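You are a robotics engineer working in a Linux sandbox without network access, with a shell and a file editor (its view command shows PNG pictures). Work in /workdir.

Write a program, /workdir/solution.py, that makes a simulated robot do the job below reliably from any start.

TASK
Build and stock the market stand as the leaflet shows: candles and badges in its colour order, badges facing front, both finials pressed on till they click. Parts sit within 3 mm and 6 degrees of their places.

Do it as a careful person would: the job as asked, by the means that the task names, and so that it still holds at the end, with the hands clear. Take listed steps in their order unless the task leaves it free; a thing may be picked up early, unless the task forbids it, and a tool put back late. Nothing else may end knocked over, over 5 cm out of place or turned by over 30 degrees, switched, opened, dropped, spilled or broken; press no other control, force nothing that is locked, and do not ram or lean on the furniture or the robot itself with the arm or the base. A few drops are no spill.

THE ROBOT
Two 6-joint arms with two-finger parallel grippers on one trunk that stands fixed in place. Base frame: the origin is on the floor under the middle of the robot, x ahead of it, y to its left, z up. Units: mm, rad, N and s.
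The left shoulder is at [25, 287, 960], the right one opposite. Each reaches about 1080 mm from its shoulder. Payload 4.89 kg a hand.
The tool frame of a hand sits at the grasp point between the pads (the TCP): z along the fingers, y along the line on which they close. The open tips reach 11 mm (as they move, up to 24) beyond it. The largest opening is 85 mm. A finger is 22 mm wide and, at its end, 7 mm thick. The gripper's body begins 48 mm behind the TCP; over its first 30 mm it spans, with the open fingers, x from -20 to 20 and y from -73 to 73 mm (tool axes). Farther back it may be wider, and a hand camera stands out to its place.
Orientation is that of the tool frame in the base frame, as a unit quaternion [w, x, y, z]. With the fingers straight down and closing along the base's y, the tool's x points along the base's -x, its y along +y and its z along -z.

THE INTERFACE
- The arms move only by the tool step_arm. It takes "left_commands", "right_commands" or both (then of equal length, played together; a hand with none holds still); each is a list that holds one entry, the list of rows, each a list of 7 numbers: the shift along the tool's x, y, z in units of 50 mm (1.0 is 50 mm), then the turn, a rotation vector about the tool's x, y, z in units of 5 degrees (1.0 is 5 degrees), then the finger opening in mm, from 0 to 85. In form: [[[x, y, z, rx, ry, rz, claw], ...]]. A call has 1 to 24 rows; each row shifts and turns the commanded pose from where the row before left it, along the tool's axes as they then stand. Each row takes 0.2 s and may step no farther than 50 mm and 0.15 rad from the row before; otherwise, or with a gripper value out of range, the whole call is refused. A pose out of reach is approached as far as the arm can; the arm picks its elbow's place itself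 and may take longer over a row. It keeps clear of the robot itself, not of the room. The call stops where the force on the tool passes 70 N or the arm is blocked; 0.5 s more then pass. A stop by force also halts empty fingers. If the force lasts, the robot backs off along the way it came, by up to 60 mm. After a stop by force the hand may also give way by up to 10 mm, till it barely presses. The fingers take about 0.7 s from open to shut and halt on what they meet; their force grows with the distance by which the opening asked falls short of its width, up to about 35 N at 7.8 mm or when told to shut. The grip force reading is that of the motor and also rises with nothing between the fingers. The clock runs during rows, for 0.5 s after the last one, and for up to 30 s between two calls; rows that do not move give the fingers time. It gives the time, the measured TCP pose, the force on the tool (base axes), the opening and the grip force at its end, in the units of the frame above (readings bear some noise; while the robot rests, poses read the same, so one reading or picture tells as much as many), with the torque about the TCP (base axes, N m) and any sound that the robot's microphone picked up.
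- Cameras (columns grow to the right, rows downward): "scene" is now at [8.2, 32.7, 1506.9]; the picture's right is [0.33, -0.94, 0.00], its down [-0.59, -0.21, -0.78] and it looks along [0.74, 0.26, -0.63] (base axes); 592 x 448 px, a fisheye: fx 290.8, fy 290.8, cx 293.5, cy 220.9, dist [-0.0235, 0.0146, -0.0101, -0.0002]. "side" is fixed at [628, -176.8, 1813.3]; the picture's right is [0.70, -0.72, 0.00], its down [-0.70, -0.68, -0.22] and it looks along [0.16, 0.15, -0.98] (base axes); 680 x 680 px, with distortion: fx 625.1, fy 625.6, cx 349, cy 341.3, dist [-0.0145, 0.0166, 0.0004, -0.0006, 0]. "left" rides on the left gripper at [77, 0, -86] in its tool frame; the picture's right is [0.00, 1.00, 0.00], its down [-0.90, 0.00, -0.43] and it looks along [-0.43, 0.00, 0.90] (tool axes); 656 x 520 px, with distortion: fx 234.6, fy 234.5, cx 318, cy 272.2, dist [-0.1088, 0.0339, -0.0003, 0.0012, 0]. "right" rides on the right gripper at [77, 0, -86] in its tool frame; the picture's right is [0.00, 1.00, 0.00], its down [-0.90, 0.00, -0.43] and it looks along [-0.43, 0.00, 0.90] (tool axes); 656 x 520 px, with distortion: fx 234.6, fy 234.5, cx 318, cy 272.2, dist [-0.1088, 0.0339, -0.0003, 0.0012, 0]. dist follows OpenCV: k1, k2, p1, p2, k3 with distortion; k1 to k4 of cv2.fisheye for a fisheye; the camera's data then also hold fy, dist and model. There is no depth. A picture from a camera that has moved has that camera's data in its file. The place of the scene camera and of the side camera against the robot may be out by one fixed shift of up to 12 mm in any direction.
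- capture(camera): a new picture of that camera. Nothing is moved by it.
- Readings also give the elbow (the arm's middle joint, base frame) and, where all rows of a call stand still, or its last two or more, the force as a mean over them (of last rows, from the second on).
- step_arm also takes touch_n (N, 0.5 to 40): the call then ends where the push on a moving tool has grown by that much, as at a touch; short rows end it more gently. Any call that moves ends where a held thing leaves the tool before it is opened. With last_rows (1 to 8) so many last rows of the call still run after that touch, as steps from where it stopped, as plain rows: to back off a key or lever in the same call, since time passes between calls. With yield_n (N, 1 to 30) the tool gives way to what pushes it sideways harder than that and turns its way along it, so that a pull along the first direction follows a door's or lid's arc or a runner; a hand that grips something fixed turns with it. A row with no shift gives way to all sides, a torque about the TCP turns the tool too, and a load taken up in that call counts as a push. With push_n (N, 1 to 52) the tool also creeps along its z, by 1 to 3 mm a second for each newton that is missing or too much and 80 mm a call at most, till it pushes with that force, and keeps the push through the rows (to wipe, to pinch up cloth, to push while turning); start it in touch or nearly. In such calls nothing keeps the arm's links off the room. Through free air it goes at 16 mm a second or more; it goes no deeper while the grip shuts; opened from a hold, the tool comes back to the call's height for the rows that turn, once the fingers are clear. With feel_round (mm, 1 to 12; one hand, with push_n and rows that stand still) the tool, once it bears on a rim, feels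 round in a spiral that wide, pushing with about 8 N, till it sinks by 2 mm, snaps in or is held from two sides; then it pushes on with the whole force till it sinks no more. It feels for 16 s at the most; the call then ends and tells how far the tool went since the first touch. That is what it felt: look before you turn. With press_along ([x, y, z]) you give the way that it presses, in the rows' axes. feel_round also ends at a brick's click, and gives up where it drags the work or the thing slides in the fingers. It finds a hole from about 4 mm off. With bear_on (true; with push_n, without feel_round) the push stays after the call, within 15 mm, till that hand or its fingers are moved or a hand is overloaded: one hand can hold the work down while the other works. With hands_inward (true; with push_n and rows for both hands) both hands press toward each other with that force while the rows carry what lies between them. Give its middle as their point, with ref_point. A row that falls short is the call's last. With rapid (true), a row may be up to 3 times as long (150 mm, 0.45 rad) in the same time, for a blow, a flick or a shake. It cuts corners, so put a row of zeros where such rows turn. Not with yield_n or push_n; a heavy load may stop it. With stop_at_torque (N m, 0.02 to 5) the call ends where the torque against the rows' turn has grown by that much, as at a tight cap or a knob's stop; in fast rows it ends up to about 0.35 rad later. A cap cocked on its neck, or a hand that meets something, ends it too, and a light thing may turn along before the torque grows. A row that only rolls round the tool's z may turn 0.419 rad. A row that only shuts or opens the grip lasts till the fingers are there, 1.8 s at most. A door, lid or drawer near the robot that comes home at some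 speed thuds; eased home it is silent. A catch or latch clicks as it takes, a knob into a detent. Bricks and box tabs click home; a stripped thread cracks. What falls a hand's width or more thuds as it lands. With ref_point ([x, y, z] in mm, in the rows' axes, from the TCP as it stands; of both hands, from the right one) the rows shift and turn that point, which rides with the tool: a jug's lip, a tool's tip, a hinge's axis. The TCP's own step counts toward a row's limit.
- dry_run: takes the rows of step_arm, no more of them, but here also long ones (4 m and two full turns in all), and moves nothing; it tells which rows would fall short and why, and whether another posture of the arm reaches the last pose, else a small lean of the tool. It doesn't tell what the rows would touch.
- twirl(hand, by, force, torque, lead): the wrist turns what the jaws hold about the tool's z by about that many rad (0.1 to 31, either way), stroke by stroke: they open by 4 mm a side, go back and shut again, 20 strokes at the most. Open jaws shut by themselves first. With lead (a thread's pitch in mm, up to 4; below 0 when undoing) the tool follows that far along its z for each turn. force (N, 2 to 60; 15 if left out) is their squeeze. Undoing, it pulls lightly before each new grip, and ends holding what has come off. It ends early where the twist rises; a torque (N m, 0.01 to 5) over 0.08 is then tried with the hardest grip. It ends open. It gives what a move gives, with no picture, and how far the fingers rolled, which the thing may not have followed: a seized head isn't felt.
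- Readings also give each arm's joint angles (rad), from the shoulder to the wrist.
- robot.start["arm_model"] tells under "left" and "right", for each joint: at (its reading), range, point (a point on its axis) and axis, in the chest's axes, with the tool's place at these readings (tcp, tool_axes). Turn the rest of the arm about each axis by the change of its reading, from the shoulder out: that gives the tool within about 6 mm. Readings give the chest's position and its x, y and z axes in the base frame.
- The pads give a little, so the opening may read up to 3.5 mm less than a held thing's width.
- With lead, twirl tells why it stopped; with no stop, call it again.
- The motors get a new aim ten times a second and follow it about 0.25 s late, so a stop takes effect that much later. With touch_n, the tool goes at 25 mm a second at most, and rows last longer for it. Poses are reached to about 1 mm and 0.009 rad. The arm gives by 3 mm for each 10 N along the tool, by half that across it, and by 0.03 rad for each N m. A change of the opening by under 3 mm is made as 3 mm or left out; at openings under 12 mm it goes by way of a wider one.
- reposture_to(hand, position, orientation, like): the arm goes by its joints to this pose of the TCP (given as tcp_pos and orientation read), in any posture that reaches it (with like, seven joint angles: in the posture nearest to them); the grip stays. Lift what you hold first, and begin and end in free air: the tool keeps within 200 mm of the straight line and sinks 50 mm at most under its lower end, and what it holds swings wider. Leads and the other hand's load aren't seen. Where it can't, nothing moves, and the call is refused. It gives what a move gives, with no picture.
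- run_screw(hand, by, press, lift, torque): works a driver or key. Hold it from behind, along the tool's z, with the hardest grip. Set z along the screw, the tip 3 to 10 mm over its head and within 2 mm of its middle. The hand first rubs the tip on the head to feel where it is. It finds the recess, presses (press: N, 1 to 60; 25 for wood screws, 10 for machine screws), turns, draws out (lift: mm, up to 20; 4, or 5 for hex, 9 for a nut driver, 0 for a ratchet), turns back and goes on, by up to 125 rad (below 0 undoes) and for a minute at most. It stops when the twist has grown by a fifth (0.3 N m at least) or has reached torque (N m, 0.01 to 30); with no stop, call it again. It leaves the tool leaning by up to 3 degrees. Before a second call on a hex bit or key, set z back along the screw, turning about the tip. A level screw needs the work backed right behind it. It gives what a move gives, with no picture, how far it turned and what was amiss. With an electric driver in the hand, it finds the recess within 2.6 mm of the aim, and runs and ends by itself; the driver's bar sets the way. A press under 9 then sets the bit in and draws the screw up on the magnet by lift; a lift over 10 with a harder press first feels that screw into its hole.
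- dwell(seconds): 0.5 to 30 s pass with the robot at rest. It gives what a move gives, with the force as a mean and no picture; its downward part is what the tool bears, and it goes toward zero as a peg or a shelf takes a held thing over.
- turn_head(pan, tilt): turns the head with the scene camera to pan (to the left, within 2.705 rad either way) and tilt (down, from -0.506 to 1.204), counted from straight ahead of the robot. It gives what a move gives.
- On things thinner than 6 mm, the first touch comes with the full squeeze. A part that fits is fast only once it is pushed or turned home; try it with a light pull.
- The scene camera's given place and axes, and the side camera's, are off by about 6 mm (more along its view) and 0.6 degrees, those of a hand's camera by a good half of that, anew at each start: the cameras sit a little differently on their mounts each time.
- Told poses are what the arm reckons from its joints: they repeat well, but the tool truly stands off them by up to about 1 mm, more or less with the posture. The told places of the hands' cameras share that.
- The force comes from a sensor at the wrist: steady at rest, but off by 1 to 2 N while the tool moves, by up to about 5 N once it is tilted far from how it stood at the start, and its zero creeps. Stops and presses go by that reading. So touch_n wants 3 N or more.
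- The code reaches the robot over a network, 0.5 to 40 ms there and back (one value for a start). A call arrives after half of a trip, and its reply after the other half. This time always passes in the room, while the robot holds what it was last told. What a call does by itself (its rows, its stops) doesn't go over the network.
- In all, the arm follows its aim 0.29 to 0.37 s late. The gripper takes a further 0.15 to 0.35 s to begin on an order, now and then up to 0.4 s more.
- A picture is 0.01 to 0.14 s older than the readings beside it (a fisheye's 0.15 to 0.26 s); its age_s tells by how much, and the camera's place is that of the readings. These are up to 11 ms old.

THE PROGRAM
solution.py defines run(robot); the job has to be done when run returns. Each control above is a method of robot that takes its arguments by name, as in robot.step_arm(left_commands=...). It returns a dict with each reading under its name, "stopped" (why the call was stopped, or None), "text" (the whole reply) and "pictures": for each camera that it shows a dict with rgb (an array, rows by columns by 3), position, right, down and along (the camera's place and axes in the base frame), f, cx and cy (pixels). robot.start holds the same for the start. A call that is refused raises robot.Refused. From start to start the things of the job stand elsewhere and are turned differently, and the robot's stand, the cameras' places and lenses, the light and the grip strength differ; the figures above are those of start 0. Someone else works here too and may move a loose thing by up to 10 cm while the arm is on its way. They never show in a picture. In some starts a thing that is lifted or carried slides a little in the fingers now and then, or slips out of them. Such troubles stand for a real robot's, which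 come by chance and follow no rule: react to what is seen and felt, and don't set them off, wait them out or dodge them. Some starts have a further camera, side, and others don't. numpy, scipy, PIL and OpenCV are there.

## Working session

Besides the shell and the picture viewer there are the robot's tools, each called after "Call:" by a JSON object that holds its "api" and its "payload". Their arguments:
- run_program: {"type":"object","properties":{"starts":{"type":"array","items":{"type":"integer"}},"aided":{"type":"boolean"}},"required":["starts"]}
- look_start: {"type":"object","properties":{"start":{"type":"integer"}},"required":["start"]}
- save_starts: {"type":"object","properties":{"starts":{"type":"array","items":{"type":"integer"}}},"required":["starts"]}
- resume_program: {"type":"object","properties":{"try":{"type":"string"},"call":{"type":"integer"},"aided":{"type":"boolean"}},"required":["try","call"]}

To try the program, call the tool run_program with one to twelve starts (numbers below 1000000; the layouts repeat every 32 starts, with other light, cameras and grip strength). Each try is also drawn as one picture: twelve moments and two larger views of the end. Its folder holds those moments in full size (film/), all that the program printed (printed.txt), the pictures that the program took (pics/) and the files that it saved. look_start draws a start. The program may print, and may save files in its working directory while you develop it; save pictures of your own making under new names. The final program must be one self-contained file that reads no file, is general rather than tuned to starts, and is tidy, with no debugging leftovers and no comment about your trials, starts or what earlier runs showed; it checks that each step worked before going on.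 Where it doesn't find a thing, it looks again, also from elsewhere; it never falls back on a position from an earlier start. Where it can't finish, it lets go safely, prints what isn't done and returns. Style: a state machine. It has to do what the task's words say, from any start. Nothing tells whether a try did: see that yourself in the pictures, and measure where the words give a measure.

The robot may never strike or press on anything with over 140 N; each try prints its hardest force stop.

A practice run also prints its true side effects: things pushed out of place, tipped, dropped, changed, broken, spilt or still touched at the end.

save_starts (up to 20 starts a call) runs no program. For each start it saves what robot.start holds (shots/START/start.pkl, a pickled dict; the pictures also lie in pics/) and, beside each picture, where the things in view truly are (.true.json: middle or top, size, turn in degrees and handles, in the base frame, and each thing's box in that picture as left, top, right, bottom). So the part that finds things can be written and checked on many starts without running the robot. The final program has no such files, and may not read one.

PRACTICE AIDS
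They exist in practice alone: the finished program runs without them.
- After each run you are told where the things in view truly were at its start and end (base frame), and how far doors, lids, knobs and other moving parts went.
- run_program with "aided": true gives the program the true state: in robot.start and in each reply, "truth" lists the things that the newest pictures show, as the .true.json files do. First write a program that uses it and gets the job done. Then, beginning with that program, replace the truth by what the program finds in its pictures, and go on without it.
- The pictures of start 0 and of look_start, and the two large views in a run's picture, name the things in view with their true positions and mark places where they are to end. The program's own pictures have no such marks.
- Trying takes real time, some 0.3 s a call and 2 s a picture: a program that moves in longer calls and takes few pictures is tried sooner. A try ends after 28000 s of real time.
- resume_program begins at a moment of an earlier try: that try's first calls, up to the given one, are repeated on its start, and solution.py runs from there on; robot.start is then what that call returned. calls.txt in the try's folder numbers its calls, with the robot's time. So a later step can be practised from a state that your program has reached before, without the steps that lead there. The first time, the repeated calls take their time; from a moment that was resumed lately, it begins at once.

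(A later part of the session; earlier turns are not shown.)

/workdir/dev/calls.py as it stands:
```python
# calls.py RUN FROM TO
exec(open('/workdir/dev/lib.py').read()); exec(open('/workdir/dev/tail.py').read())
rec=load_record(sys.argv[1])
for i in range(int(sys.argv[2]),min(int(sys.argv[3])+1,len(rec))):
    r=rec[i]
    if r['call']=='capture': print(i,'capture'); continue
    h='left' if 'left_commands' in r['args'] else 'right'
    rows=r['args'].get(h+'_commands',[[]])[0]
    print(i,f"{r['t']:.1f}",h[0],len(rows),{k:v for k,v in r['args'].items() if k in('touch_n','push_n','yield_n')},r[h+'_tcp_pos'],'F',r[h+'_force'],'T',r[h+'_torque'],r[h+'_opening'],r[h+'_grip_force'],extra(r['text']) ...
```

View /workdir/v/a.png

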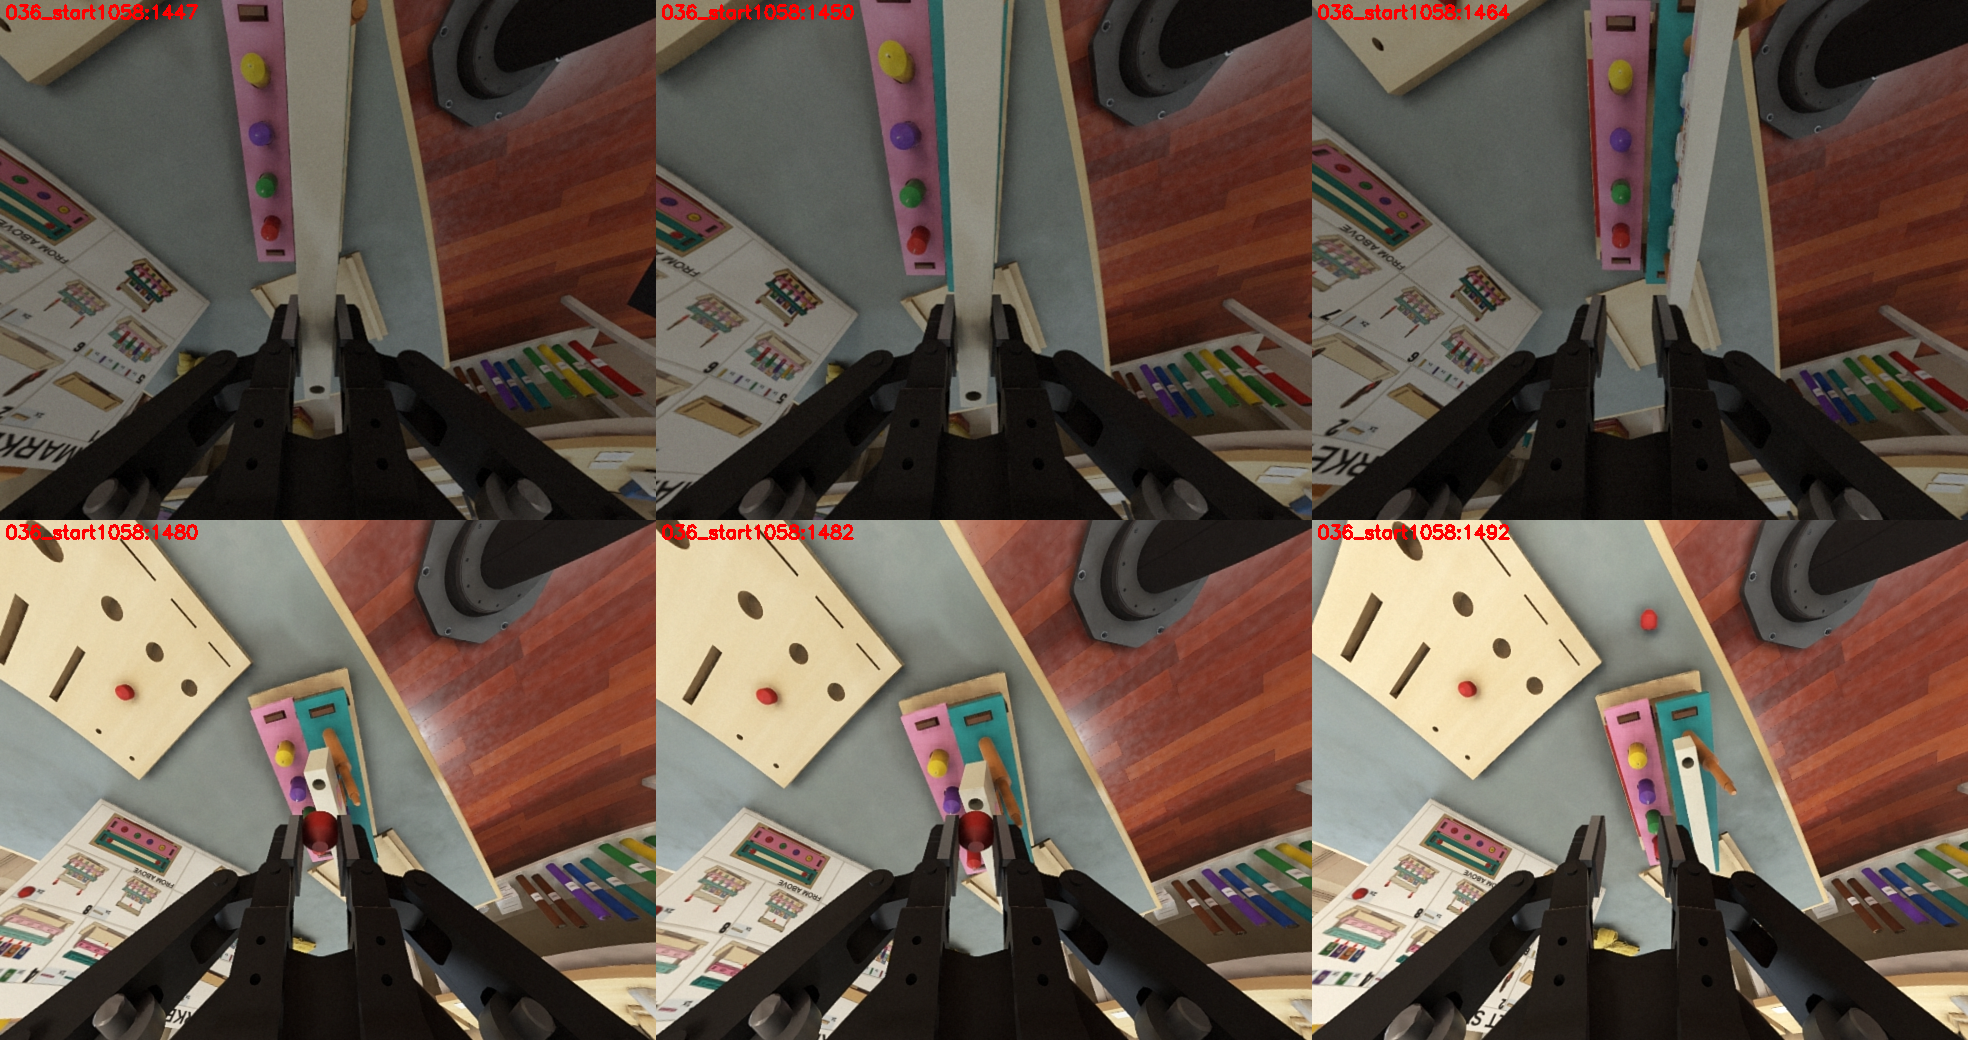

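```bash
cd /workdir; python dev/pic.py 036_start1058:1398 036_start1058:1411 036_start1058:1416 036_start1058:1432; python dev/calls.py 036_start1058 1424 1450 | cut -c1-140; sed -n 186,222p src/b_shapes.py; sed -n 242,307p src/b_shapes.py
```

```text
1424 1873.2 r 1 {} [733.5, 100.7, 933.2] F [0.2, 0.5, -0.1] T [-0.08, -0.01, 0.03] 14.0 35.5  
1425 1875.6 r 4 {'touch_n': 9} [733.5, 100.6, 926.3] F [0.3, 0.6, 0.3] T [-0.08, 0.0, 0.04] 14.0 35.6  
1426 1877.7 r 7 {'touch_n': 9} [733.4, 100.8, 920.2] F [0.2, 0.3, 5.7] T [-0.04, 0.07, 0.07] 14.0 36.0  
1427 1879.4 r 1 {} [733.4, 100.8, 920.2] F [0.5, 0.7, 0.5] T [-0.1, 0.03, 0.05] 23.6 0.1  
1428 1881.2 r 6 {} [733.8, 100.6, 998.3] F [0.2, 0.2, -0.3] T [-0.02, -0.02, 0.02] 23.6 0.1  
1429 1882.2 r 1 {} [733.9, 100.7, 1013.4] F [-0.1, 0.5, -0.6] T [-0.03, -0.04, 0.03] 23.6 0.0  
1430 1883.3 r 2 {} [780.2, 81.3, 1013.4] F [-0.3, 0.4, -0.2] T [-0.04, -0.09, 0.01] 23.6 0.1  
1431 1884.2 r 1 {} [780.5, 81.1, 998.2] F [0.1, 0.6, 0.2] T [-0.09, -0.01, 0.05] 23.6 0.0  
1432 capture
1433 1886.2 r 2 {} [779.7, 81.1, 1049.6] F [-0.1, 0.6, -0.4] T [-0.06, -0.07, 0.01] 23.6 0.2  
1434 1889.7 r 14 {} [468.9, -459.3, 1050.3] F [-0.2, 0.2, 0.1] T [-0.02, -0.05, 0.0] 23.6 0.1  
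1435 1893.3 l 10 {} [808.7, 209.8, 1045.8] F [0.4, 0.2, -0.5] T [-0.06, 0.07, 0.04] 24.8 0.1  
1436 1894.6 l 3 {} [807.7, 209.8, 920.4] F [0.1, 0.0, -0.3] T [-0.03, 0.02, 0.04] 24.8 0.1  
1437 capture
1438 1896.1 l 3 {} [808.1, 208.9, 847.1] F [0.2, 0.3, -0.1] T [-0.06, 0.04, 0.04] 24.8 0.0  
1439 1898.9 l 2 {'touch_n': 6} [809.1, 209.0, 795.8] F [0.3, 0.1, -0.3] T [-0.04, 0.05, 0.04] 24.8 0.1  
1440 capture
1441 1899.9 l 1 {'touch_n': 4} [810.1, 209.7, 793.2] F [0.1, -0.4, -0.7] T [0.04, 0.02, 0.05] 24.8 0.1  
1442 1901.0 l 2 {'touch_n': 4} [809.0, 208.8, 789.2] F [0.0, -0.1, -0.1] T [-0.01, 0.03, 0.05] 24.8 0.0  
1443 1902.5 l 1 {} [809.0, 208.8, 789.2] F [0.1, -0.2, 0.3] T [0.0, 0.1, 0.06] 16.0 35.7  
1444 1905.3 l 6 {'touch_n': 4.5} [809.0, 208.6, 807.2] F [-0.1, -0.1, -1.7] T [-0.02, -0.04, 0.03] 16.0 35.8  
1445 1907.4 l 7 {} [808.9, 207.8, 1028.4] F [0.3, 0.1, -1.4] T [-0.03, 0.03, 0.03] 16.0 36.1  
1446 1910.1 l 10 {} [715.2, 55.9, 1029.0] F [0.5, 0.4, -1.0] T [-0.04, 0.08, 0.03] 16.0 36.0  
1447 capture
1448 1911.6 l 1 {'touch_n': 8} [710.4, 58.0, 1028.7] F [0.9, 0.0, -1.2] T [0.02, 0.13, 0.06] 16.0 36.0  
1449 1915.9 l 18 {'touch_n': 8} [710.9, 57.6, 993.5] F [0.1, 0.0, 5.0] T [0.24, -0.1, 0.03] 16.0 36.4  
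1450 capture
def shelf_shape(colour):
    shape = Shape().block(280, 54, 12).mark_top(280, 54, 12, colour)
    for x in (-1, 1):
        shape.slot(125 * x, 0, 10, 27, 0, 12)
        if colour == "teal":
            shape.bore(100 * x, 0, 3.85, 0, 12)
    for i in ROW:
        if colour == "teal":
            shape.slot(44 * i, 0, 37, 2.8, 3, 12)
        else:
            shape.bore(54 * i, 0, 11.7, 0, 12)
    return shape


def sign_shape():
    shape = Shape().block(224, 16, 36).bore(-100, 0, 4.35, 0, 36).bore(100, 0, 4.35, 0, 36)
    return shape.mark_top(224, 16, 36, "white", ring=0.7).mark((-100, 100), (0,), 36, "dark", 0.2)


def badge_shape():
    """A coloured card with a white button on its front."""
    shape = Shape(lambda points: np.hypot(points[:, 0], points[:, 2] - 28.5) > 15.5)
    return shape.block(36, 2, 56, step=3).box((-9, -5, 19.5), (9, -1, 37.5))


def candle_shape():
    shape = Shape().turned(11, 0, 78.5, (-1,)).lathe([(11, 0), (11, 78.5), (2, 85), (0, 85)])
    return shape.box((-6, -6, 78.5), (6, 6, 85), core=0.2)


def finial_shape():
    shape = Shape().lathe([(0, 0), (7.5, 0), (10, 3), (10, 13), (4, 19.5), (0, 19.5)]).bore(0, 0, 2.9, 0, 10)
    shape.box((-10, -10, 3), (10, 10, 13), core=0.68).box((-7, -7, 0), (7, 7, 19.5), core=0.3)
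    return shape.mark((-4, 4), (-4, 4), 12, "red", 1.0).mark((-16, 16), (-16, 16), 8, "red", -1.0)


def tray_shape():
SHAPES = {name: shape.done() for name, shape in {
    "base": base_shape(),
    "tray": tray_shape(),
    "leaflet": leaflet_shape(),
    "side": side_shape(),
    "candle shelf": shelf_shape("pink"),
    "badge shelf": shelf_shape("teal"),
    "sign": sign_shape(),
    "badge": badge_shape(),
    "candle": candle_shape(),
    "post": Shape().turned(3.5, 0, 11, (-1,)).turned(7, 11, 81).turned(4, 81, 118, (1,)).turned(2.6, 118, 127, (1,)),
    "finial": finial_shape(),
}.items()}


# How far a pose may be off: mm along and degrees about the thing's own axes.
SETTLED = (2.5, 2.5, 0, 0, 0, 1.2)
ON_TABLE = (8, 8, 0, 0, 0, 4)
LEANING = (8, 8, 0.3, 0.3, 0.05, 4)
ON_RACK = (8, 8, 6, 1, 6, 3)
UPRIGHT = (3, 3, 0.2, 0.05, 0.05, 0.05)
LOOSE = (2, 2, 1.5, 1, 1.5, 1)
ANYHOW = (3, 3, 3, 4, 4, 4)
IN_SEAT = (0.4, 0.4, 0.3, 0.4, 0.3, 0.2)
WOBBLY = (0.4, 0.4, 0.4, 2.5, 0.7, 0.8)


class Thing:
    """Something in the room.

    Its pose counts from its parent, from the tool that holds it, or from the base frame. What sits
    in a seat or in the fingers has a home there, from which it strays only by its play.
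    """

    def __init__(self, kind, colour, T, play=SETTLED):
        self.kind, self.colour, self.shape = kind, colour, SHAPES[kind]
        self.lay(T, play)

    def __str__(self):
        return f"{self.colour} {self.kind}"

    def world(self, view=None):
        if self.holder:
            return (view.tool if view and view.hand is self.holder else self.holder.tool) @ self.pose
        return self.parent.world() @ self.pose if self.parent else self.pose

    def solid(self, view=None):
        return self.world(view), self.shape.boxes

    def middle(self):
        return carry(self.world(), self.shape.middle)

    def lineage(self):
        return [self] + (self.parent.lineage() if self.parent else [])

    def lay(self, T, play=ANYHOW):
        """Let it lie by itself at the pose T."""
        self.pose, self.play, self.pivot = T, play, self.shape.middle
        self.parent = self.holder = self.home = None

    def seat(self, T, parent):
        """Let it sit at the pose T, and go with the parent from now on."""
        self.lay(inverse(parent.world()) @ T, WOBBLY if self.kind == "badge" else IN_SEAT)
        self.parent, self.home, self.pivot = parent, self.pose, np.zeros(3)
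```

View /workdir/v/a.png

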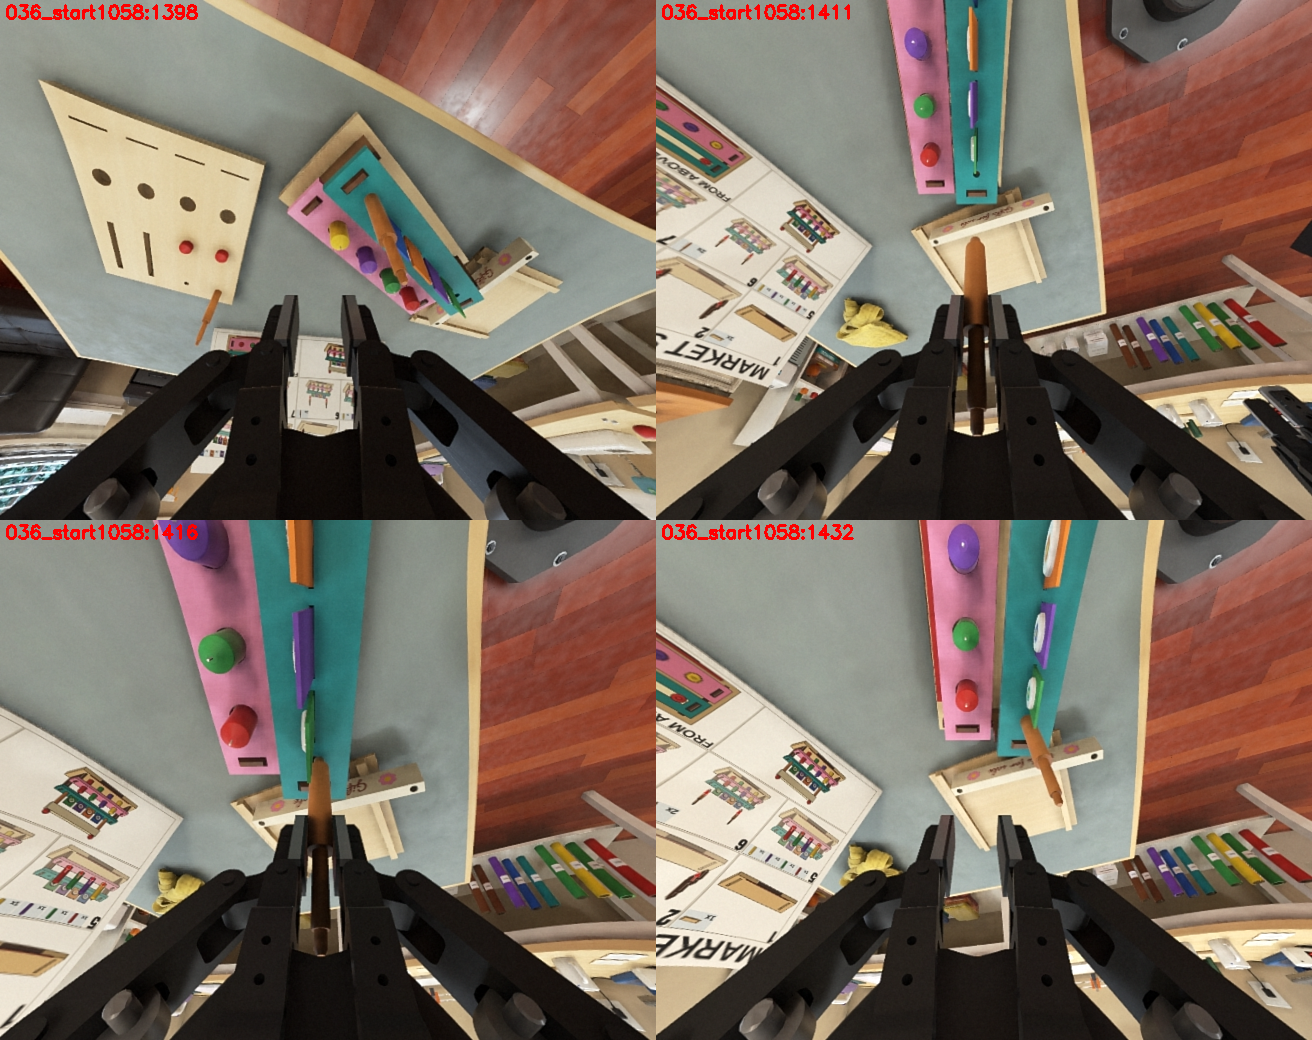

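```bash
cd /workdir && ls && wc -l src/*.py && cat src/g_job.py
```

```text
__pycache__
build.sh
dev
drop.sh
log.txt
pics
runs
sheet.py
shots
solution.py
src
start0
tab.py
v
    97 src/a_geom.py
   307 src/b_shapes.py
   363 src/c_fit.py
   345 src/d_find.py
   175 src/e_arm.py
   459 src/f_plan.py
   765 src/g_job.py
  2511 total
# ---------------------------------------------------------------------------
# The job
# ---------------------------------------------------------------------------

# Poses to look over the table from: position, yaw and tilt.
TOURS = {
    "right": [((860, -290, 1000), 0, 0), ((880, -240, 980), 0, 20), ((900, -20, 950), 0, 45),
              ((870, 10, 1000), 0, 20), ((790, 10, 1000), 0, 0)],
    "left": [((800, 320, 1000), 0, 0), ((900, 320, 980), 0, 10)],
}
DETOURS = [(0, 0, 0), (-20, 40, 20), (20, -40, 10), (-50, 0, 40)]       # shifts of the tours for further looks
LOOK_HEIGHT = 920.0
TWIST_PER_MM = 1.5              # degrees that the base turns in the grip for each mm that it pries the fingers apart

MAX_SLIDES, MAX_MISHAPS = 7, 9


class Step:
    """A place on the base or the tray, the part that belongs there, and the steps whose parts carry it."""

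    def __init__(self, kind, colour, root, place, supports=()):
        self.kind, self.colour, self.root, self.place, self.supports = kind, colour, root, place, supports
        self.ledges = (TRAY_TOP - place[2, 3],) if root.kind == "tray" else HANDLING[kind].ledges
        self.depth = self.ledges[0]
        self.part, self.proud, self.clicked, self.presses = None, False, False, 0

    def __str__(self):
        return f"{self.colour} {self.kind}"

    def carrier(self):
        if not self.supports:
            return self.root
        return self.supports[0].part if len(self.supports) == 1 else self.supports[0].part.parent

    def seat(self):
        """Where the part has to go, as its supports really stand."""
        if not self.supports:
            return self.root.world() @ self.place
        x, y, z = self.place[:3, 3]
        first, last = self.supports[0], self.supports[-1]
        xs = (x - 50, x + 50) if first is last else (first.place[0, 3], last.place[0, 3])
        left, right = [carry(support.part.world() @ inverse(support.place), (at, y, z + self.depth))
                       for support, at in zip((first, last), xs)]
        yaw = np.degrees(np.arctan2(*(right - left)[1::-1]))
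        return at_height(pose((left + right) / 2), TABLE_Z + z) @ turn(EZ, yaw)


def leaflet_steps(base, badges, candles):
    sides = [Step("side", "brown", base, shift(x, 0, 8) @ turn(EZ, 90)) for x in (-125, 125)]
    lower = Step("candle shelf", "pink", base, shift(0, -30, 56), sides)
    upper = Step("badge shelf", "teal", base, shift(0, 30, 92), sides)
    posts = [Step("post", "amber", base, shift(x, 30, 93), [upper]) for x in (-100, 100)]
    sign = Step("sign", "cream", base, shift(0, 30, 174), posts)
    return (sides + [lower, upper]
            + [Step("badge", colour, base, shift(44 * i, 30, 95), [upper]) for colour, i in zip(badges, ROW)]
            + [Step("candle", colour, base, shift(54 * i, -30, 20), [lower]) for colour, i in zip(candles, ROW)]
            + posts + [sign] + [Step("finial", "red", base, shift(x, 30, 211), [sign]) for x in (-100, 100)])


class Job:
    """The state machine. Each state is a method that returns the next one; a Trouble leads to recover."""

    def __init__(self, robot):
        self.refused = robot.Refused
        self.hands = [Hand(robot, "left"), Hand(robot, "right")]
        self.left, self.right = self.hands
        self.things, self.parts, self.steps, self.views = [], [], [], []
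        self.hand = self.base = self.tray = self.leaflet = self.tray_places = self.room_at = self.area = None
        self.step = self.plan = self.goal = self.lost = None
        self.slides, self.mishaps, self.misses = 0, 0, []

    def run(self):
        state = self.survey
        while state:
            try:
                log("state", state.__name__, quiet=True)  #dev
                state = state()
            except (Trouble, self.refused) as trouble:
                print(f"{self.step or state.__name__}: {trouble}")
                log("TROUBLE", state.__name__, trouble)  #dev
                state = None if state == self.give_up else self.recover

    # ----- moving -----

    def other_hand(self, hand):
        return self.right if hand is self.left else self.left

    def use(self, hand):
        """Park the other arm, so that this one has the table to itself."""
        if hand is not self.hand:
            self.park(self.other_hand(hand))
            self.hand = hand

    def park(self, hand):
        self.travel(hand, tool_pose((470, 460 * hand.sign, 1050)))

    def travel(self, hand, goal):
        for T in route(hand, goal, self.things):
            if (distance(T, hand.tool) > 1.5 or angle(T, hand.tool) > 1) and not hand.go(T, 32 if hand.load else 45):
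                raise Trouble(f"the {hand.name} arm was stopped: {hand.stopped}")
        if distance(goal, hand.tool) > 8:
            raise Trouble(f"the {hand.name} arm fell short")

    def withdraw(self, slant=0):
        """Open the fingers and draw them off the part."""
        hand = self.hand
        hand.grip(self.plan.grip.opening)
        goal = hand.within_reach(pose(way_out(hand.tool, slant) * (self.plan.clear + 10)) @ hand.tool)
        hand.glide((goal - hand.tool)[:3, 3], 15)

    def draw_out(self, height):
        """Raise the held part gently out of what it sits in. Where that comes along, set it back: False."""
        hand, start = self.hand, self.hand.tool
        pressed = hand.force[2] - hand.free_force[2]
        if pressed > 3:
            hand.rise(pressed / STIFFNESS)
        for aside in (1, -2, 2, -1):
            free = hand.rise(start[2, 3] + height - hand.tool[2, 3], 3.5, touch_n=4.5)
            log("draw", round(hand.tool[2, 3] - start[2, 3], 1), hand.force - hand.free_force, quiet=free)  #dev
            if hand.force[2] < hand.free_force[2] - 4.5:
                break
            if free:
                return True
            hand.glide(0.7 * aside * hand.tool[:3, 1])
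        hand.glide((start - hand.tool)[:3, 3], 3.0, touch_n=10)
        return False

    # ----- looking -----

    def look_from(self, hand, T):
        """A view from the pose T, or from as little over it as is safe."""
        self.use(hand)
        obstacles = obstacles_of(self.things, but=hand.load)
        tools = [hand.within_reach(shift(z=z) @ T) for z in range(0, 200, 15)]
        self.travel(hand, next((T for T in tools if is_clear(hand, T, obstacles)), tools[-1]))
        return hand.look()

    def tour(self, hand):
        detour = pose(DETOURS[self.mishaps % len(DETOURS)])
        return [self.look_from(hand, detour @ tool_pose(*stop)) for stop in TOURS[hand.name]]

    def circle(self, hand, thing, yaws, height):
        """Views of a thing, from this height or as little more as is safe, with the hand turned by each of the yaws."""
        views, sample = [], next(view for view in self.views if view.hand is hand)
        obstacles = obstacles_of(self.things, but=hand.load)
        for yaw in yaws:
            for z in np.arange(height, 1130, 30):
                over = at_height(pose(thing.middle()), z) @ turn(EZ, yaw)
                tools = [hand.within_reach(over @ tool_pose((x, y, 0), 0, tilt))
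                         for x in (-40, 0, 40) for y in (-50, 0, 50) for tilt in (0, 20)]
                tools = [T for T in tools if hand.strain(T) < np.inf and is_clear(hand, T, obstacles)]
                if tools:
                    views.append(self.look_from(hand, max(tools, key=lambda T: sample.moved_to(T).coverage(thing))))
                    break
        return views

    def step_aside(self):
        """A view from beside where the hand is, which shows the face of what it has just let go."""
        hand, obstacles = self.hand, obstacles_of(self.things)
        tools = [hand.within_reach(shift(z=z) @ hand.tool @ shift(y=y)) for z in (0, 20, 40, 80) for y in (-50, 50)]
        return self.look_from(hand, next((T for T in tools if is_clear(hand, T, obstacles)), hand.tool))

    def find(self, kind, colour, views, z, yaws, spread, play=SETTLED):
        (score, T), = ColourMap(views).places(SHAPES[kind].marks, shift(z=z), yaws, 1)
        thing = Thing(kind, colour, T, play)
        fit(views, {thing: spread}, self.things, (12, 8, 4, 2))
        log("find", kind, round(score, 2), thing.pose[:3, 3], round(yaw_of(thing.pose), 1), round(lean_of(thing.pose), 1), round(agreement(views, [thing], self.things), 2))  #dev
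        if score < 0.4:
            raise Trouble(f"the {kind} is not to be seen")
        self.things.append(thing)
        return thing

    def find_again(self, root):
        """Look at the base or the tray from above, and find it also where it has been moved."""
        before = root.pose  #dev
        views = self.circle(self.hand, root, (0,), 980 + 25 * (self.mishaps % 3))
        if track(views, root, self.things) < 0.8:
            views += self.circle(self.hand, root, (-45, 45), 1020)
            seek_moved(views, root, self.things)
            if track(views, root, self.things) < 0.5:
                raise Trouble(f"the {root.kind} is not to be seen")
        log("again", root.kind, root.pose[:3, 3], round(yaw_of(root.pose), 1), tw(before, root.pose), len(views), round(agreement(views, [root], self.things), 2))  #dev

    def fill_tray(self, views):
        def add(kind, colour, T):
            part = Thing(kind, colour, T)
            part.seat(self.tray.pose @ T, self.tray)
            self.tray_places[part] = T
            self.parts.append(part)
            self.things.append(part)
            return part

        for x in (35, 90):
            add("side", "brown", shift(x, 70, 4) @ turn(EZ, 90))
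        for x in (-90, -30):
            add("post", "amber", shift(x, 115, 5))
        for kind, y, colours in (("badge", -120, BADGE_FIGURE.colours), ("candle", -55, CANDLE_FIGURE.colours)):
            row = [add(kind, None, shift(58 * i, y, 4)) for i in ROW]
            table = [[presence(views, Thing(kind, colour, part.world()), []) for colour in colours] for part in row]
            order, _, lead = best_order(np.sqrt(table), colours)
            log(kind, order, round(lead, 2))  #dev
            if lead < 0.4:
                raise Trouble(f"the {kind}s in the tray cannot be told apart")
            for part, colour in zip(row, order):
                part.colour = colour
        on_tray = ColourMap(views, self.things, around(self.tray.pose[:2, 3], 130))
        for score, T in on_tray.places(SHAPES["finial"].marks, shift(z=TABLE_Z + TRAY_TOP), [0], 2):
            log("finial", round(score, 2), (inverse(self.tray.pose) @ T)[:3, 3])  #dev
            finial = add("finial", "red", inverse(self.tray.pose) @ T)
            finial.home, finial.play = None, UPRIGHT
            del self.tray_places[finial]
            fit(views, {finial: finial.play}, self.things, (8, 4, 2))

    def spot(self):
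        """Look at the part that is to be taken, and bring its pose up to date."""
        part, view = self.plan.part, self.hand.look()
        before = part.world()
        agreed = track([view], part.lineage()[-1], self.things)
        log("spot", tw(before, part.world()), round(agreed, 2), edge_count([view], [part], self.things), round(presence([view], part, self.things), 2), quiet=agreed > 0.7 and distance(before, part.world()) < 2.5)  #dev
        if agreed >= 0.5 and not is_missing([view], part, self.things):
            self.hand.trust(view)
        elif lean_of(before) > 6 and not part.parent and agreed > 0.25:
            part.pose = before          # the search saw this fallen part better than one close look does
        else:
            raise Trouble(f"the {part.kind} is not where it was")

    def sight(self, resting=False):
        """Look at the held part and at its seat, and bring both up to date."""
        hand, root, view = self.hand, self.step.root, self.hand.look()
        before = hand.load.pose, root.pose  #dev
        track_load([view], hand.load, self.things, resting)
        agreed = track([view], root, self.things)
        log("sight part", tw(before[0], hand.load.pose), edge_count([view], [hand.load], self.things), "root", tw(before[1], root.pose)[[0, 1, 5]], round(agreed, 2))  #dev
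        if agreed < (0.5 if root is self.base else 0.3):
            raise Trouble(f"the {root.kind} is not where it was")
        hand.trust(view)
        return view

    # ----- states: getting ready -----

    def survey(self):
        """Find the base, the tray and the leaflet, and learn how the right hand's camera sits."""
        self.things, self.parts, self.tray_places = [], [], {}
        for hand in self.hands:
            hand.claw, hand.mount, hand.cast = 20.0, hand.told_mount, None
        self.views = views = self.tour(self.right)
        self.base = self.find("base", "wood", views, TABLE_Z, FULL_TURN, ON_TABLE)
        self.tray = self.find("tray", "wood", views, TABLE_Z, FULL_TURN, ON_TABLE)
        self.leaflet = self.find("leaflet", "cream", views[1:3], TABLE_Z, np.arange(-150, -30, 3.0), LEANING)
        views += self.circle(self.right, self.base, (-60, 75), 950)
        self.calibrate([self.base, self.tray])
        self.fill_tray(views)
        return self.survey_rack

    def calibrate(self, things):
        fit(self.views, dict.fromkeys(things, ON_TABLE), self.things, (10, 6, 3, 2, 2), calibrate=True)
        errors = [outline_errors([view], [thing], self.things) for view in self.views for thing in things]
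        log("calibrate", self.base.pose[:3, 3], round(yaw_of(self.base.pose), 2), [round((e < 1.2).mean(), 2) for e in errors if len(e) > 200])  #dev
        if any(np.percentile(each, 35) > 1.2 for each in errors if len(each) > 200):
            raise Trouble("the pictures do not agree with each other")

    def survey_rack(self):
        """Learn how the left hand's camera sits, and find the shelves and the sign."""
        views = self.tour(self.left)
        self.views = self.views + views
        views += self.circle(self.left, self.base, (0, -75, 60), 950)
        self.views += views[len(TOURS["left"]):]
        self.calibrate([self.base])
        for kind, colour in (("candle shelf", "pink"), ("badge shelf", "teal"), ("sign", "cream")):
            self.parts.append(self.find(kind, colour, views, RACK_Z, HALF_TURN, ON_RACK, LOOSE))
        for part in self.parts[-3:]:
            seek_on_rack(views, part, self.things)
            log("rack", part.pose[:3, 3], round(agreement(views, [part], self.things), 2))  #dev
        colours = ColourMap(self.views, self.things)
        self.room_at, self.area = colours.room_around(self.base), colours.table_area()
        log("area", np.array(self.area).ravel())  #dev
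        return self.read_leaflet

    def read_leaflet(self):
        fit(self.views, {self.leaflet: LEANING}, self.things, (12, 8, 4, 2))
< truncated lines 304-490 >
...low + 12 else (low,):
            self.travel(hand, hand.within_reach(self.seated_tool(height)))
            self.sight()
        self.misses = []
        return self.gauge

    def hover(self, aside, height):
        """Shift the held part to this place over its seat."""
        for _ in range(2):
            miss = (self.seat_axes() @ pose((*aside, height)) - self.plan.part.world())[:3, 3]
            if np.hypot(*miss[:2]) > 0.45 or abs(miss[2]) > 1.5:
                self.hand.glide(miss)

    def sink(self, force, floors, beyond=4.5):
        """Lower the held part till it bears with the force, or is held up when a little beyond one of the floors."""
        hand = self.hand
        for floor in floors:
            now = self.offset()[2]
            heights = np.arange(floor - beyond, now - 0.5, 1.5)
            heights = np.r_[heights[heights < floor + 6], heights[heights >= floor + 6][::2]][::-1]
            if len(heights):
                hand.follow([shift(z=height - now) @ hand.tool for height in heights], touch_n=force)
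                log("sink", force, self.offset(), "TOUCH" if hand.stopped else "", hand.force - hand.free_force, quiet=not hand.bears())  #dev
                if hand.bears():
                    break
        return self.offset()[2]

    def rest_on_rim(self):
        """Take the held part to be level and at the height of the rim of its seat."""
        part, tool = self.plan.part, self.hand.tool
        swing = np.cross(part.pose[:3, 2], tool[2, :3])[1]
        part.pose = pose(PAD_MIDDLE) @ pose(axes=spin(swing * EY)) @ pose(-PAD_MIDDLE) @ part.pose
        part.home = part.pose = inverse(tool) @ shift(z=self.step.depth - self.offset()[2]) @ part.world()

    def gauge(self):
        """Rest the part on the rim of its seat. That levels it and tells its height, so a look shows the rest."""
        hand, part, step = self.hand, self.plan.part, self.step
        beside = HANDLING[part.kind].beside
        aside = pose(self.seat_axes()[:3, :2] @ (beside or (0, 0)))
        height = max(self.offset()[2], step.depth + 4) if beside else step.depth + 8
        while hand.strain(aside @ self.seated_tool(height)) == np.inf and height > step.depth + 8:
            height -= 4
        if not hand.go(aside @ self.seated_tool(height), touch_n=8):
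            raise Trouble("the part met something")
        hand.free_force = hand.force
        if not beside or self.sink(8, (step.depth,), 8.0) < step.depth - 6:
            self.sight()
            return self.insert
        before = part.pose  #dev
        self.rest_on_rim()
        view = self.sight(resting=True)
        self.rest_on_rim()
        fit([view], {part: part.play * (1, 1, 0.05, 1, 0.1, 1)}, self.things, (6, 3, 2))
        part.home = part.pose
        log("gauge", tw(before, part.pose), "off", tw(self.seat_axes(), part.world()), edge_count([view], [part], self.things))  #dev
        return self.insert

    def insert(self):
        """Lower the part into its seat; where it lands on a ledge, hop round till it goes on.

        A part that spans two supports and lands on one dips onto the other, which then goes along with the hops.
        """
        hand, step, hop = self.hand, self.step, self.step.depth + 2.5
        hand.sounds = ""
        hand.rise(hop + 0.5 - self.offset()[2])
        if angle(hand.tool, self.seated_tool(0)) > 0.4:
            hand.go(pose(self.seat_axes()[:3, :2] @ likeliest_spot(self.misses)) @ self.seated_tool(hop + 0.5))
        dip = 5.0 if len(step.supports) > 1 else 1.5
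        for _ in range(8 if len(step.supports) > 1 else 4):
            self.hover(likeliest_spot(self.misses), hop)
            height = self.sink(9, (*step.ledges, 0), 7.5 if step.kind == "side" else 4.5)
            if height < {"finial": 6.5, "side": 4.5}.get(step.kind, min(step.ledges) / 4):
                return self.settle
            self.misses.append(self.offset()[:2])
            ledge = min(step.ledges, key=lambda level: abs(level - height))
            if not ledge - dip < height < ledge + 1.5:
                break
            hop = min(ledge + 2.5, height + 4)
        if len(self.misses) >= 8 + 4 * self.mishaps or not self.draw_out(max(step.depth - height, 0) + 4 + 2 * dip):
            raise Trouble("the part does not go in")
        return self.gauge

    def settle(self):
        """Push a finial, or a side that sticks, on as far as the fingers' hold allows."""
        kind = self.step.kind
        if (kind == "finial" and "snap" not in self.hand.sounds) or (kind == "side" and self.offset()[2] > 2.2):
            self.sink(16, (0,))
        self.step.clicked = "snap" in self.hand.sounds
        return self.release

    def release(self):
        part, step = self.plan.part, self.step
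        step.proud = self.offset()[2] > 2.2
        self.hand.let_go()
        part.seat(step.seat(), step.carrier())
        step.part, step.presses = part, 0
        self.withdraw()
        return self.verify

    def lose(self, step, why):
        """Take it that a step's part is no longer in its seat."""
        self.lost, step.part = step.part, None
        self.lost.lay(self.lost.world())
        raise Trouble(why)

    def verify(self):
        """See that the part sits in its place; press it down where that is in doubt or where it has to click."""
        step, part, view = self.step, self.step.part, self.step_aside()
        if track([view], step.root, self.things) < 0.5:
            raise Trouble(f"the {step.root.kind} is not where it was")
        log("verify", tw(step.seat(), part.world()), edge_count([view], [part], self.things), round(presence([view], part, self.things, -1), 2))  #dev
        if is_missing([view], part, self.things):
            self.lose(step, "the part did not stay in its seat")
        doubtful = step.proud or agreement([view], [part], self.things) < 0.5
        if step.presses < (2 if step.kind == "finial" and not step.clicked else 1 if doubtful else 0):
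            return self.press_down
        if step.root is self.base:
            self.mishaps = 0
        return self.choose

    def press_down(self):
        """Press on top of the part with the shut fingers, which also tells how high it stands."""
        step = self.step
        step.presses += 1
        step.part.seat(step.seat(), step.carrier())
        hand, T = plan_press(step.part, self.hands, self.things)
        self.use(hand)
        hand.claw, hand.sounds = 0.0, ""
        self.travel(hand, hand.within_reach(shift(z=step.depth + 8) @ T))
        view = hand.look()
        track([view], step.root, self.things)
        hand.trust(view)
        T = plan_press(step.part, [hand], self.things)[1]
        if hand.go(shift(z=5) @ T, 3.0, touch_n=4):
            hand.rise(-10, 1.5, touch_n=4)
        log("on top", hand.name, tool_angles(T), (hand.tool - T)[:3, 3], hand.force)  #dev
        for force in (28, 40, 52) if step.kind == "finial" else (10,):
            if "snap" not in hand.sounds and hand.tool[2, 3] > T[2, 3] - 4:
                hand.press(force)
                log("press", force, (hand.tool - T)[:3, 3], hand.force)  #dev
        height = hand.tool[2, 3] - T[2, 3]
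        hand.rise(30, 10)
        hand.grip(30.0)
        step.clicked |= "snap" in hand.sounds
        if abs(height) > 3.5 and not step.clicked:
            self.lose(step, "the part does not sit right")
        step.proud = False
        return self.verify

    # ----- states: putting things right, and ending -----

    def recover(self):
        """Draw the hand clear, look where things are now, and go on from there."""
        hand, plan, step = self.hand, self.plan, self.step
        self.mishaps += 1
        if self.mishaps > MAX_MISHAPS:
            return self.give_up
        if not self.steps:
            return self.survey
        if hand.load and self.goal is not None and self.find_resting_place():
            return self.set_down
        if hand.load:
            sunk = step.depth + 9 - self.offset()[2]
            if sunk > 2 and np.hypot(*self.offset()[:2]) < 10 and not self.draw_out(sunk):
                return self.release
            self.find_again(step.root)
            return self.show
        if plan and hand is plan.hand and distance(hand.tool, self.grip_pose()) < plan.clear:
            self.withdraw(plan.slant)
        if plan and plan.part is not self.base and not step.part:
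            self.lost = plan.part
        self.find_again(self.base)
        if self.lost:
            return self.search
        if step and step.part:
            return self.verify
        return self.choose if self.steps[0].part else self.make_room

    def replan(self):
        """Go on with the held part. Where its seat has got out of reach, put it into the tray or onto the table."""
        hand, part = self.hand, self.plan.part
        handling, obstacles = HANDLING[part.kind], obstacles_of(self.things, but=part)
        for step in [self.step] + self.stopovers(part):
            tools, strains = handling.strains(hand, step.seat(), inverse(part.pose))
            cost, i = roomiest(hand, tools, strains, self.plan.grip.width + 4, obstacles)
            if cost < np.inf:
                self.step, self.plan.seat_turn = step, handling.turns[i]
                return self.bring
        if not self.find_resting_place():
            raise Trouble("the seat is out of reach")
        return self.set_down

    def find_resting_place(self):
        """Make a free place on the table the goal for the held part, if the hand reaches one."""
        hand, part = self.hand, self.hand.load
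        stance = pose(axes=spin(np.cross(hand.tool[:3, 2], -EZ)) @ part.world()[:3, :3])
        rests = resting_poses(part, [stance], part.middle(), self.things, self.room_at)
        self.goal = next((T for T in rests if hand.strain(T @ inverse(part.pose)) < np.inf), None)
        self.plan.seat_turn = np.eye(4)
        return self.goal is not None

    def set_down(self):
        """Lay the held part on the table at the goal."""
        hand = self.hand
        T = self.goal @ self.plan.seat_turn @ inverse(hand.load.pose)
        self.travel(hand, hand.within_reach(shift(z=SAG) @ T))
        if hand.go(shift(z=4) @ T, 3.5, touch_n=5):
            hand.rise(-8, 1.5, touch_n=5)
        self.lost, self.mishaps = hand.load, self.mishaps + 1
        hand.let_go()
        self.withdraw()
        return self.search

    def views_round(self, part, height):
        hand = self.left if part.middle()[1] > 60 else self.right
        hand.claw = 20.0
        return self.circle(hand, part, (0, -65, 65), height)

    def seek(self, views, part):
        """Whether the views show the part somewhere on the table, and closer ones bear that out."""
        known = part, part.world(), self.things, self.area
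        return (seek_part(views, *known, self.area)
                and seek_part(views + self.views_round(part, 880), *known, around(part.middle(), 60)))

    def search(self):
        """Look for a part that is not where it was taken to be: round its old place, then all over the table."""
        part, step, self.plan, self.goal = self.lost, self.step, None, None
        if distance(part.world(), self.tray.pose) < 260:
            self.use(self.right)
            self.find_again(self.tray)
        views = self.views_round(part, 960)
        track(views, part, self.things)
        log("search", part.middle(), round(presence(views, part, self.things), 2), edge_count(views, [part], self.things))  #dev
        if presence(views, part, self.things) < 0.7 or agreement(views, [part], self.things) < 0.85:
            if not (self.seek(views, part) or self.seek(self.tour(self.left) + self.tour(self.right), part)):
                raise Trouble("the part is not to be seen")
            log("found", part.middle(), part.world()[:3, 2], part.world()[:3, 1])  #dev
        self.lost = None
        if not part.parent:
            rest(part, self.things)
        if part in self.tray_places and is_at(part, self.tray.pose @ self.tray_places[part]):
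            part.seat(self.tray.pose @ self.tray_places[part], self.tray)
        elif is_at(part, step.seat()):
            part.seat(step.seat(), step.carrier())
            step.part, step.proud, step.presses = part, True, 0
            return self.verify
        return self.choose if self.steps[0].part or not part.parent else self.make_room

    def square_up(self):
        """Ease the shelves to the back of their play, which makes up for the badges' leaning forward in their slots."""
        base, found = self.base, plan_push(self.base, self.hands, self.things)
        if not found:
            return self.inspect
        hand, push = found
        self.use(hand)
        hand.claw, short = 0.0, shift(y=-8) @ push
        self.travel(hand, base.pose @ STANDOFF @ push)
        view = hand.look()
        if track([view], base, self.things) < 0.5:
            raise Trouble("the stand is not where it was")
        hand.trust(view)
        if hand.go(base.pose @ short, 5.0, touch_n=5):
            log('before', hand.name, tool_angles(hand.tool).round(), hand.force @ base.pose[:3, :3])  #dev
            hand.go(base.pose @ push, 1.0, touch_n=10)
        log('pushed', hand.stopped, hand.force @ base.pose[:3, :3], (inverse(base.pose) @ hand.tool - push)[:3, 3])  #dev
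        hand.follow([hand.within_reach(base.pose @ T) for T in (short, STANDOFF @ push)])
        hand.grip(20.0)
        return self.inspect

    def inspect(self):
        """Look the finished stand over; a part that is no longer in its place is fetched again."""
        views = self.circle(self.hand, self.base, (0, -60, 60), 1000)
        if track(views, self.base, self.things) < 0.5:
            raise Trouble("the stand is not where it was")
        log("inspect", [(round(float(presence(views, s.part, self.things)), 1), round(agreement(views, [s.part], self.things), 1)) for s in self.steps])  #dev
        for self.step in self.steps:
            if is_missing(views, self.step.part, self.things):
                self.lose(self.step, "the part is no longer in its seat")
        self.step = None
        return self.finish

    def finish(self):
        for hand in self.hands:
            self.park(hand)
        loose = sum(step.kind == "finial" and not step.clicked for step in self.steps)
        print(f"Not done: no click was heard from {loose} finial(s)." if loose else "The stand is built and stocked.")

    def give_up(self):
        """Say what is left, lay down what is held, and draw the arms back."""
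        left = ", ".join(str(step) for step in self.steps if not step.part) or "the last check"
        print("Not done:", left if self.steps else "nothing is built, as not all things could be made out")
        if self.hand and self.hand.load and self.find_resting_place():
            self.set_down()
        for hand in self.hands:
            self.park(hand)


def run(robot):
    Job(robot).run()
```

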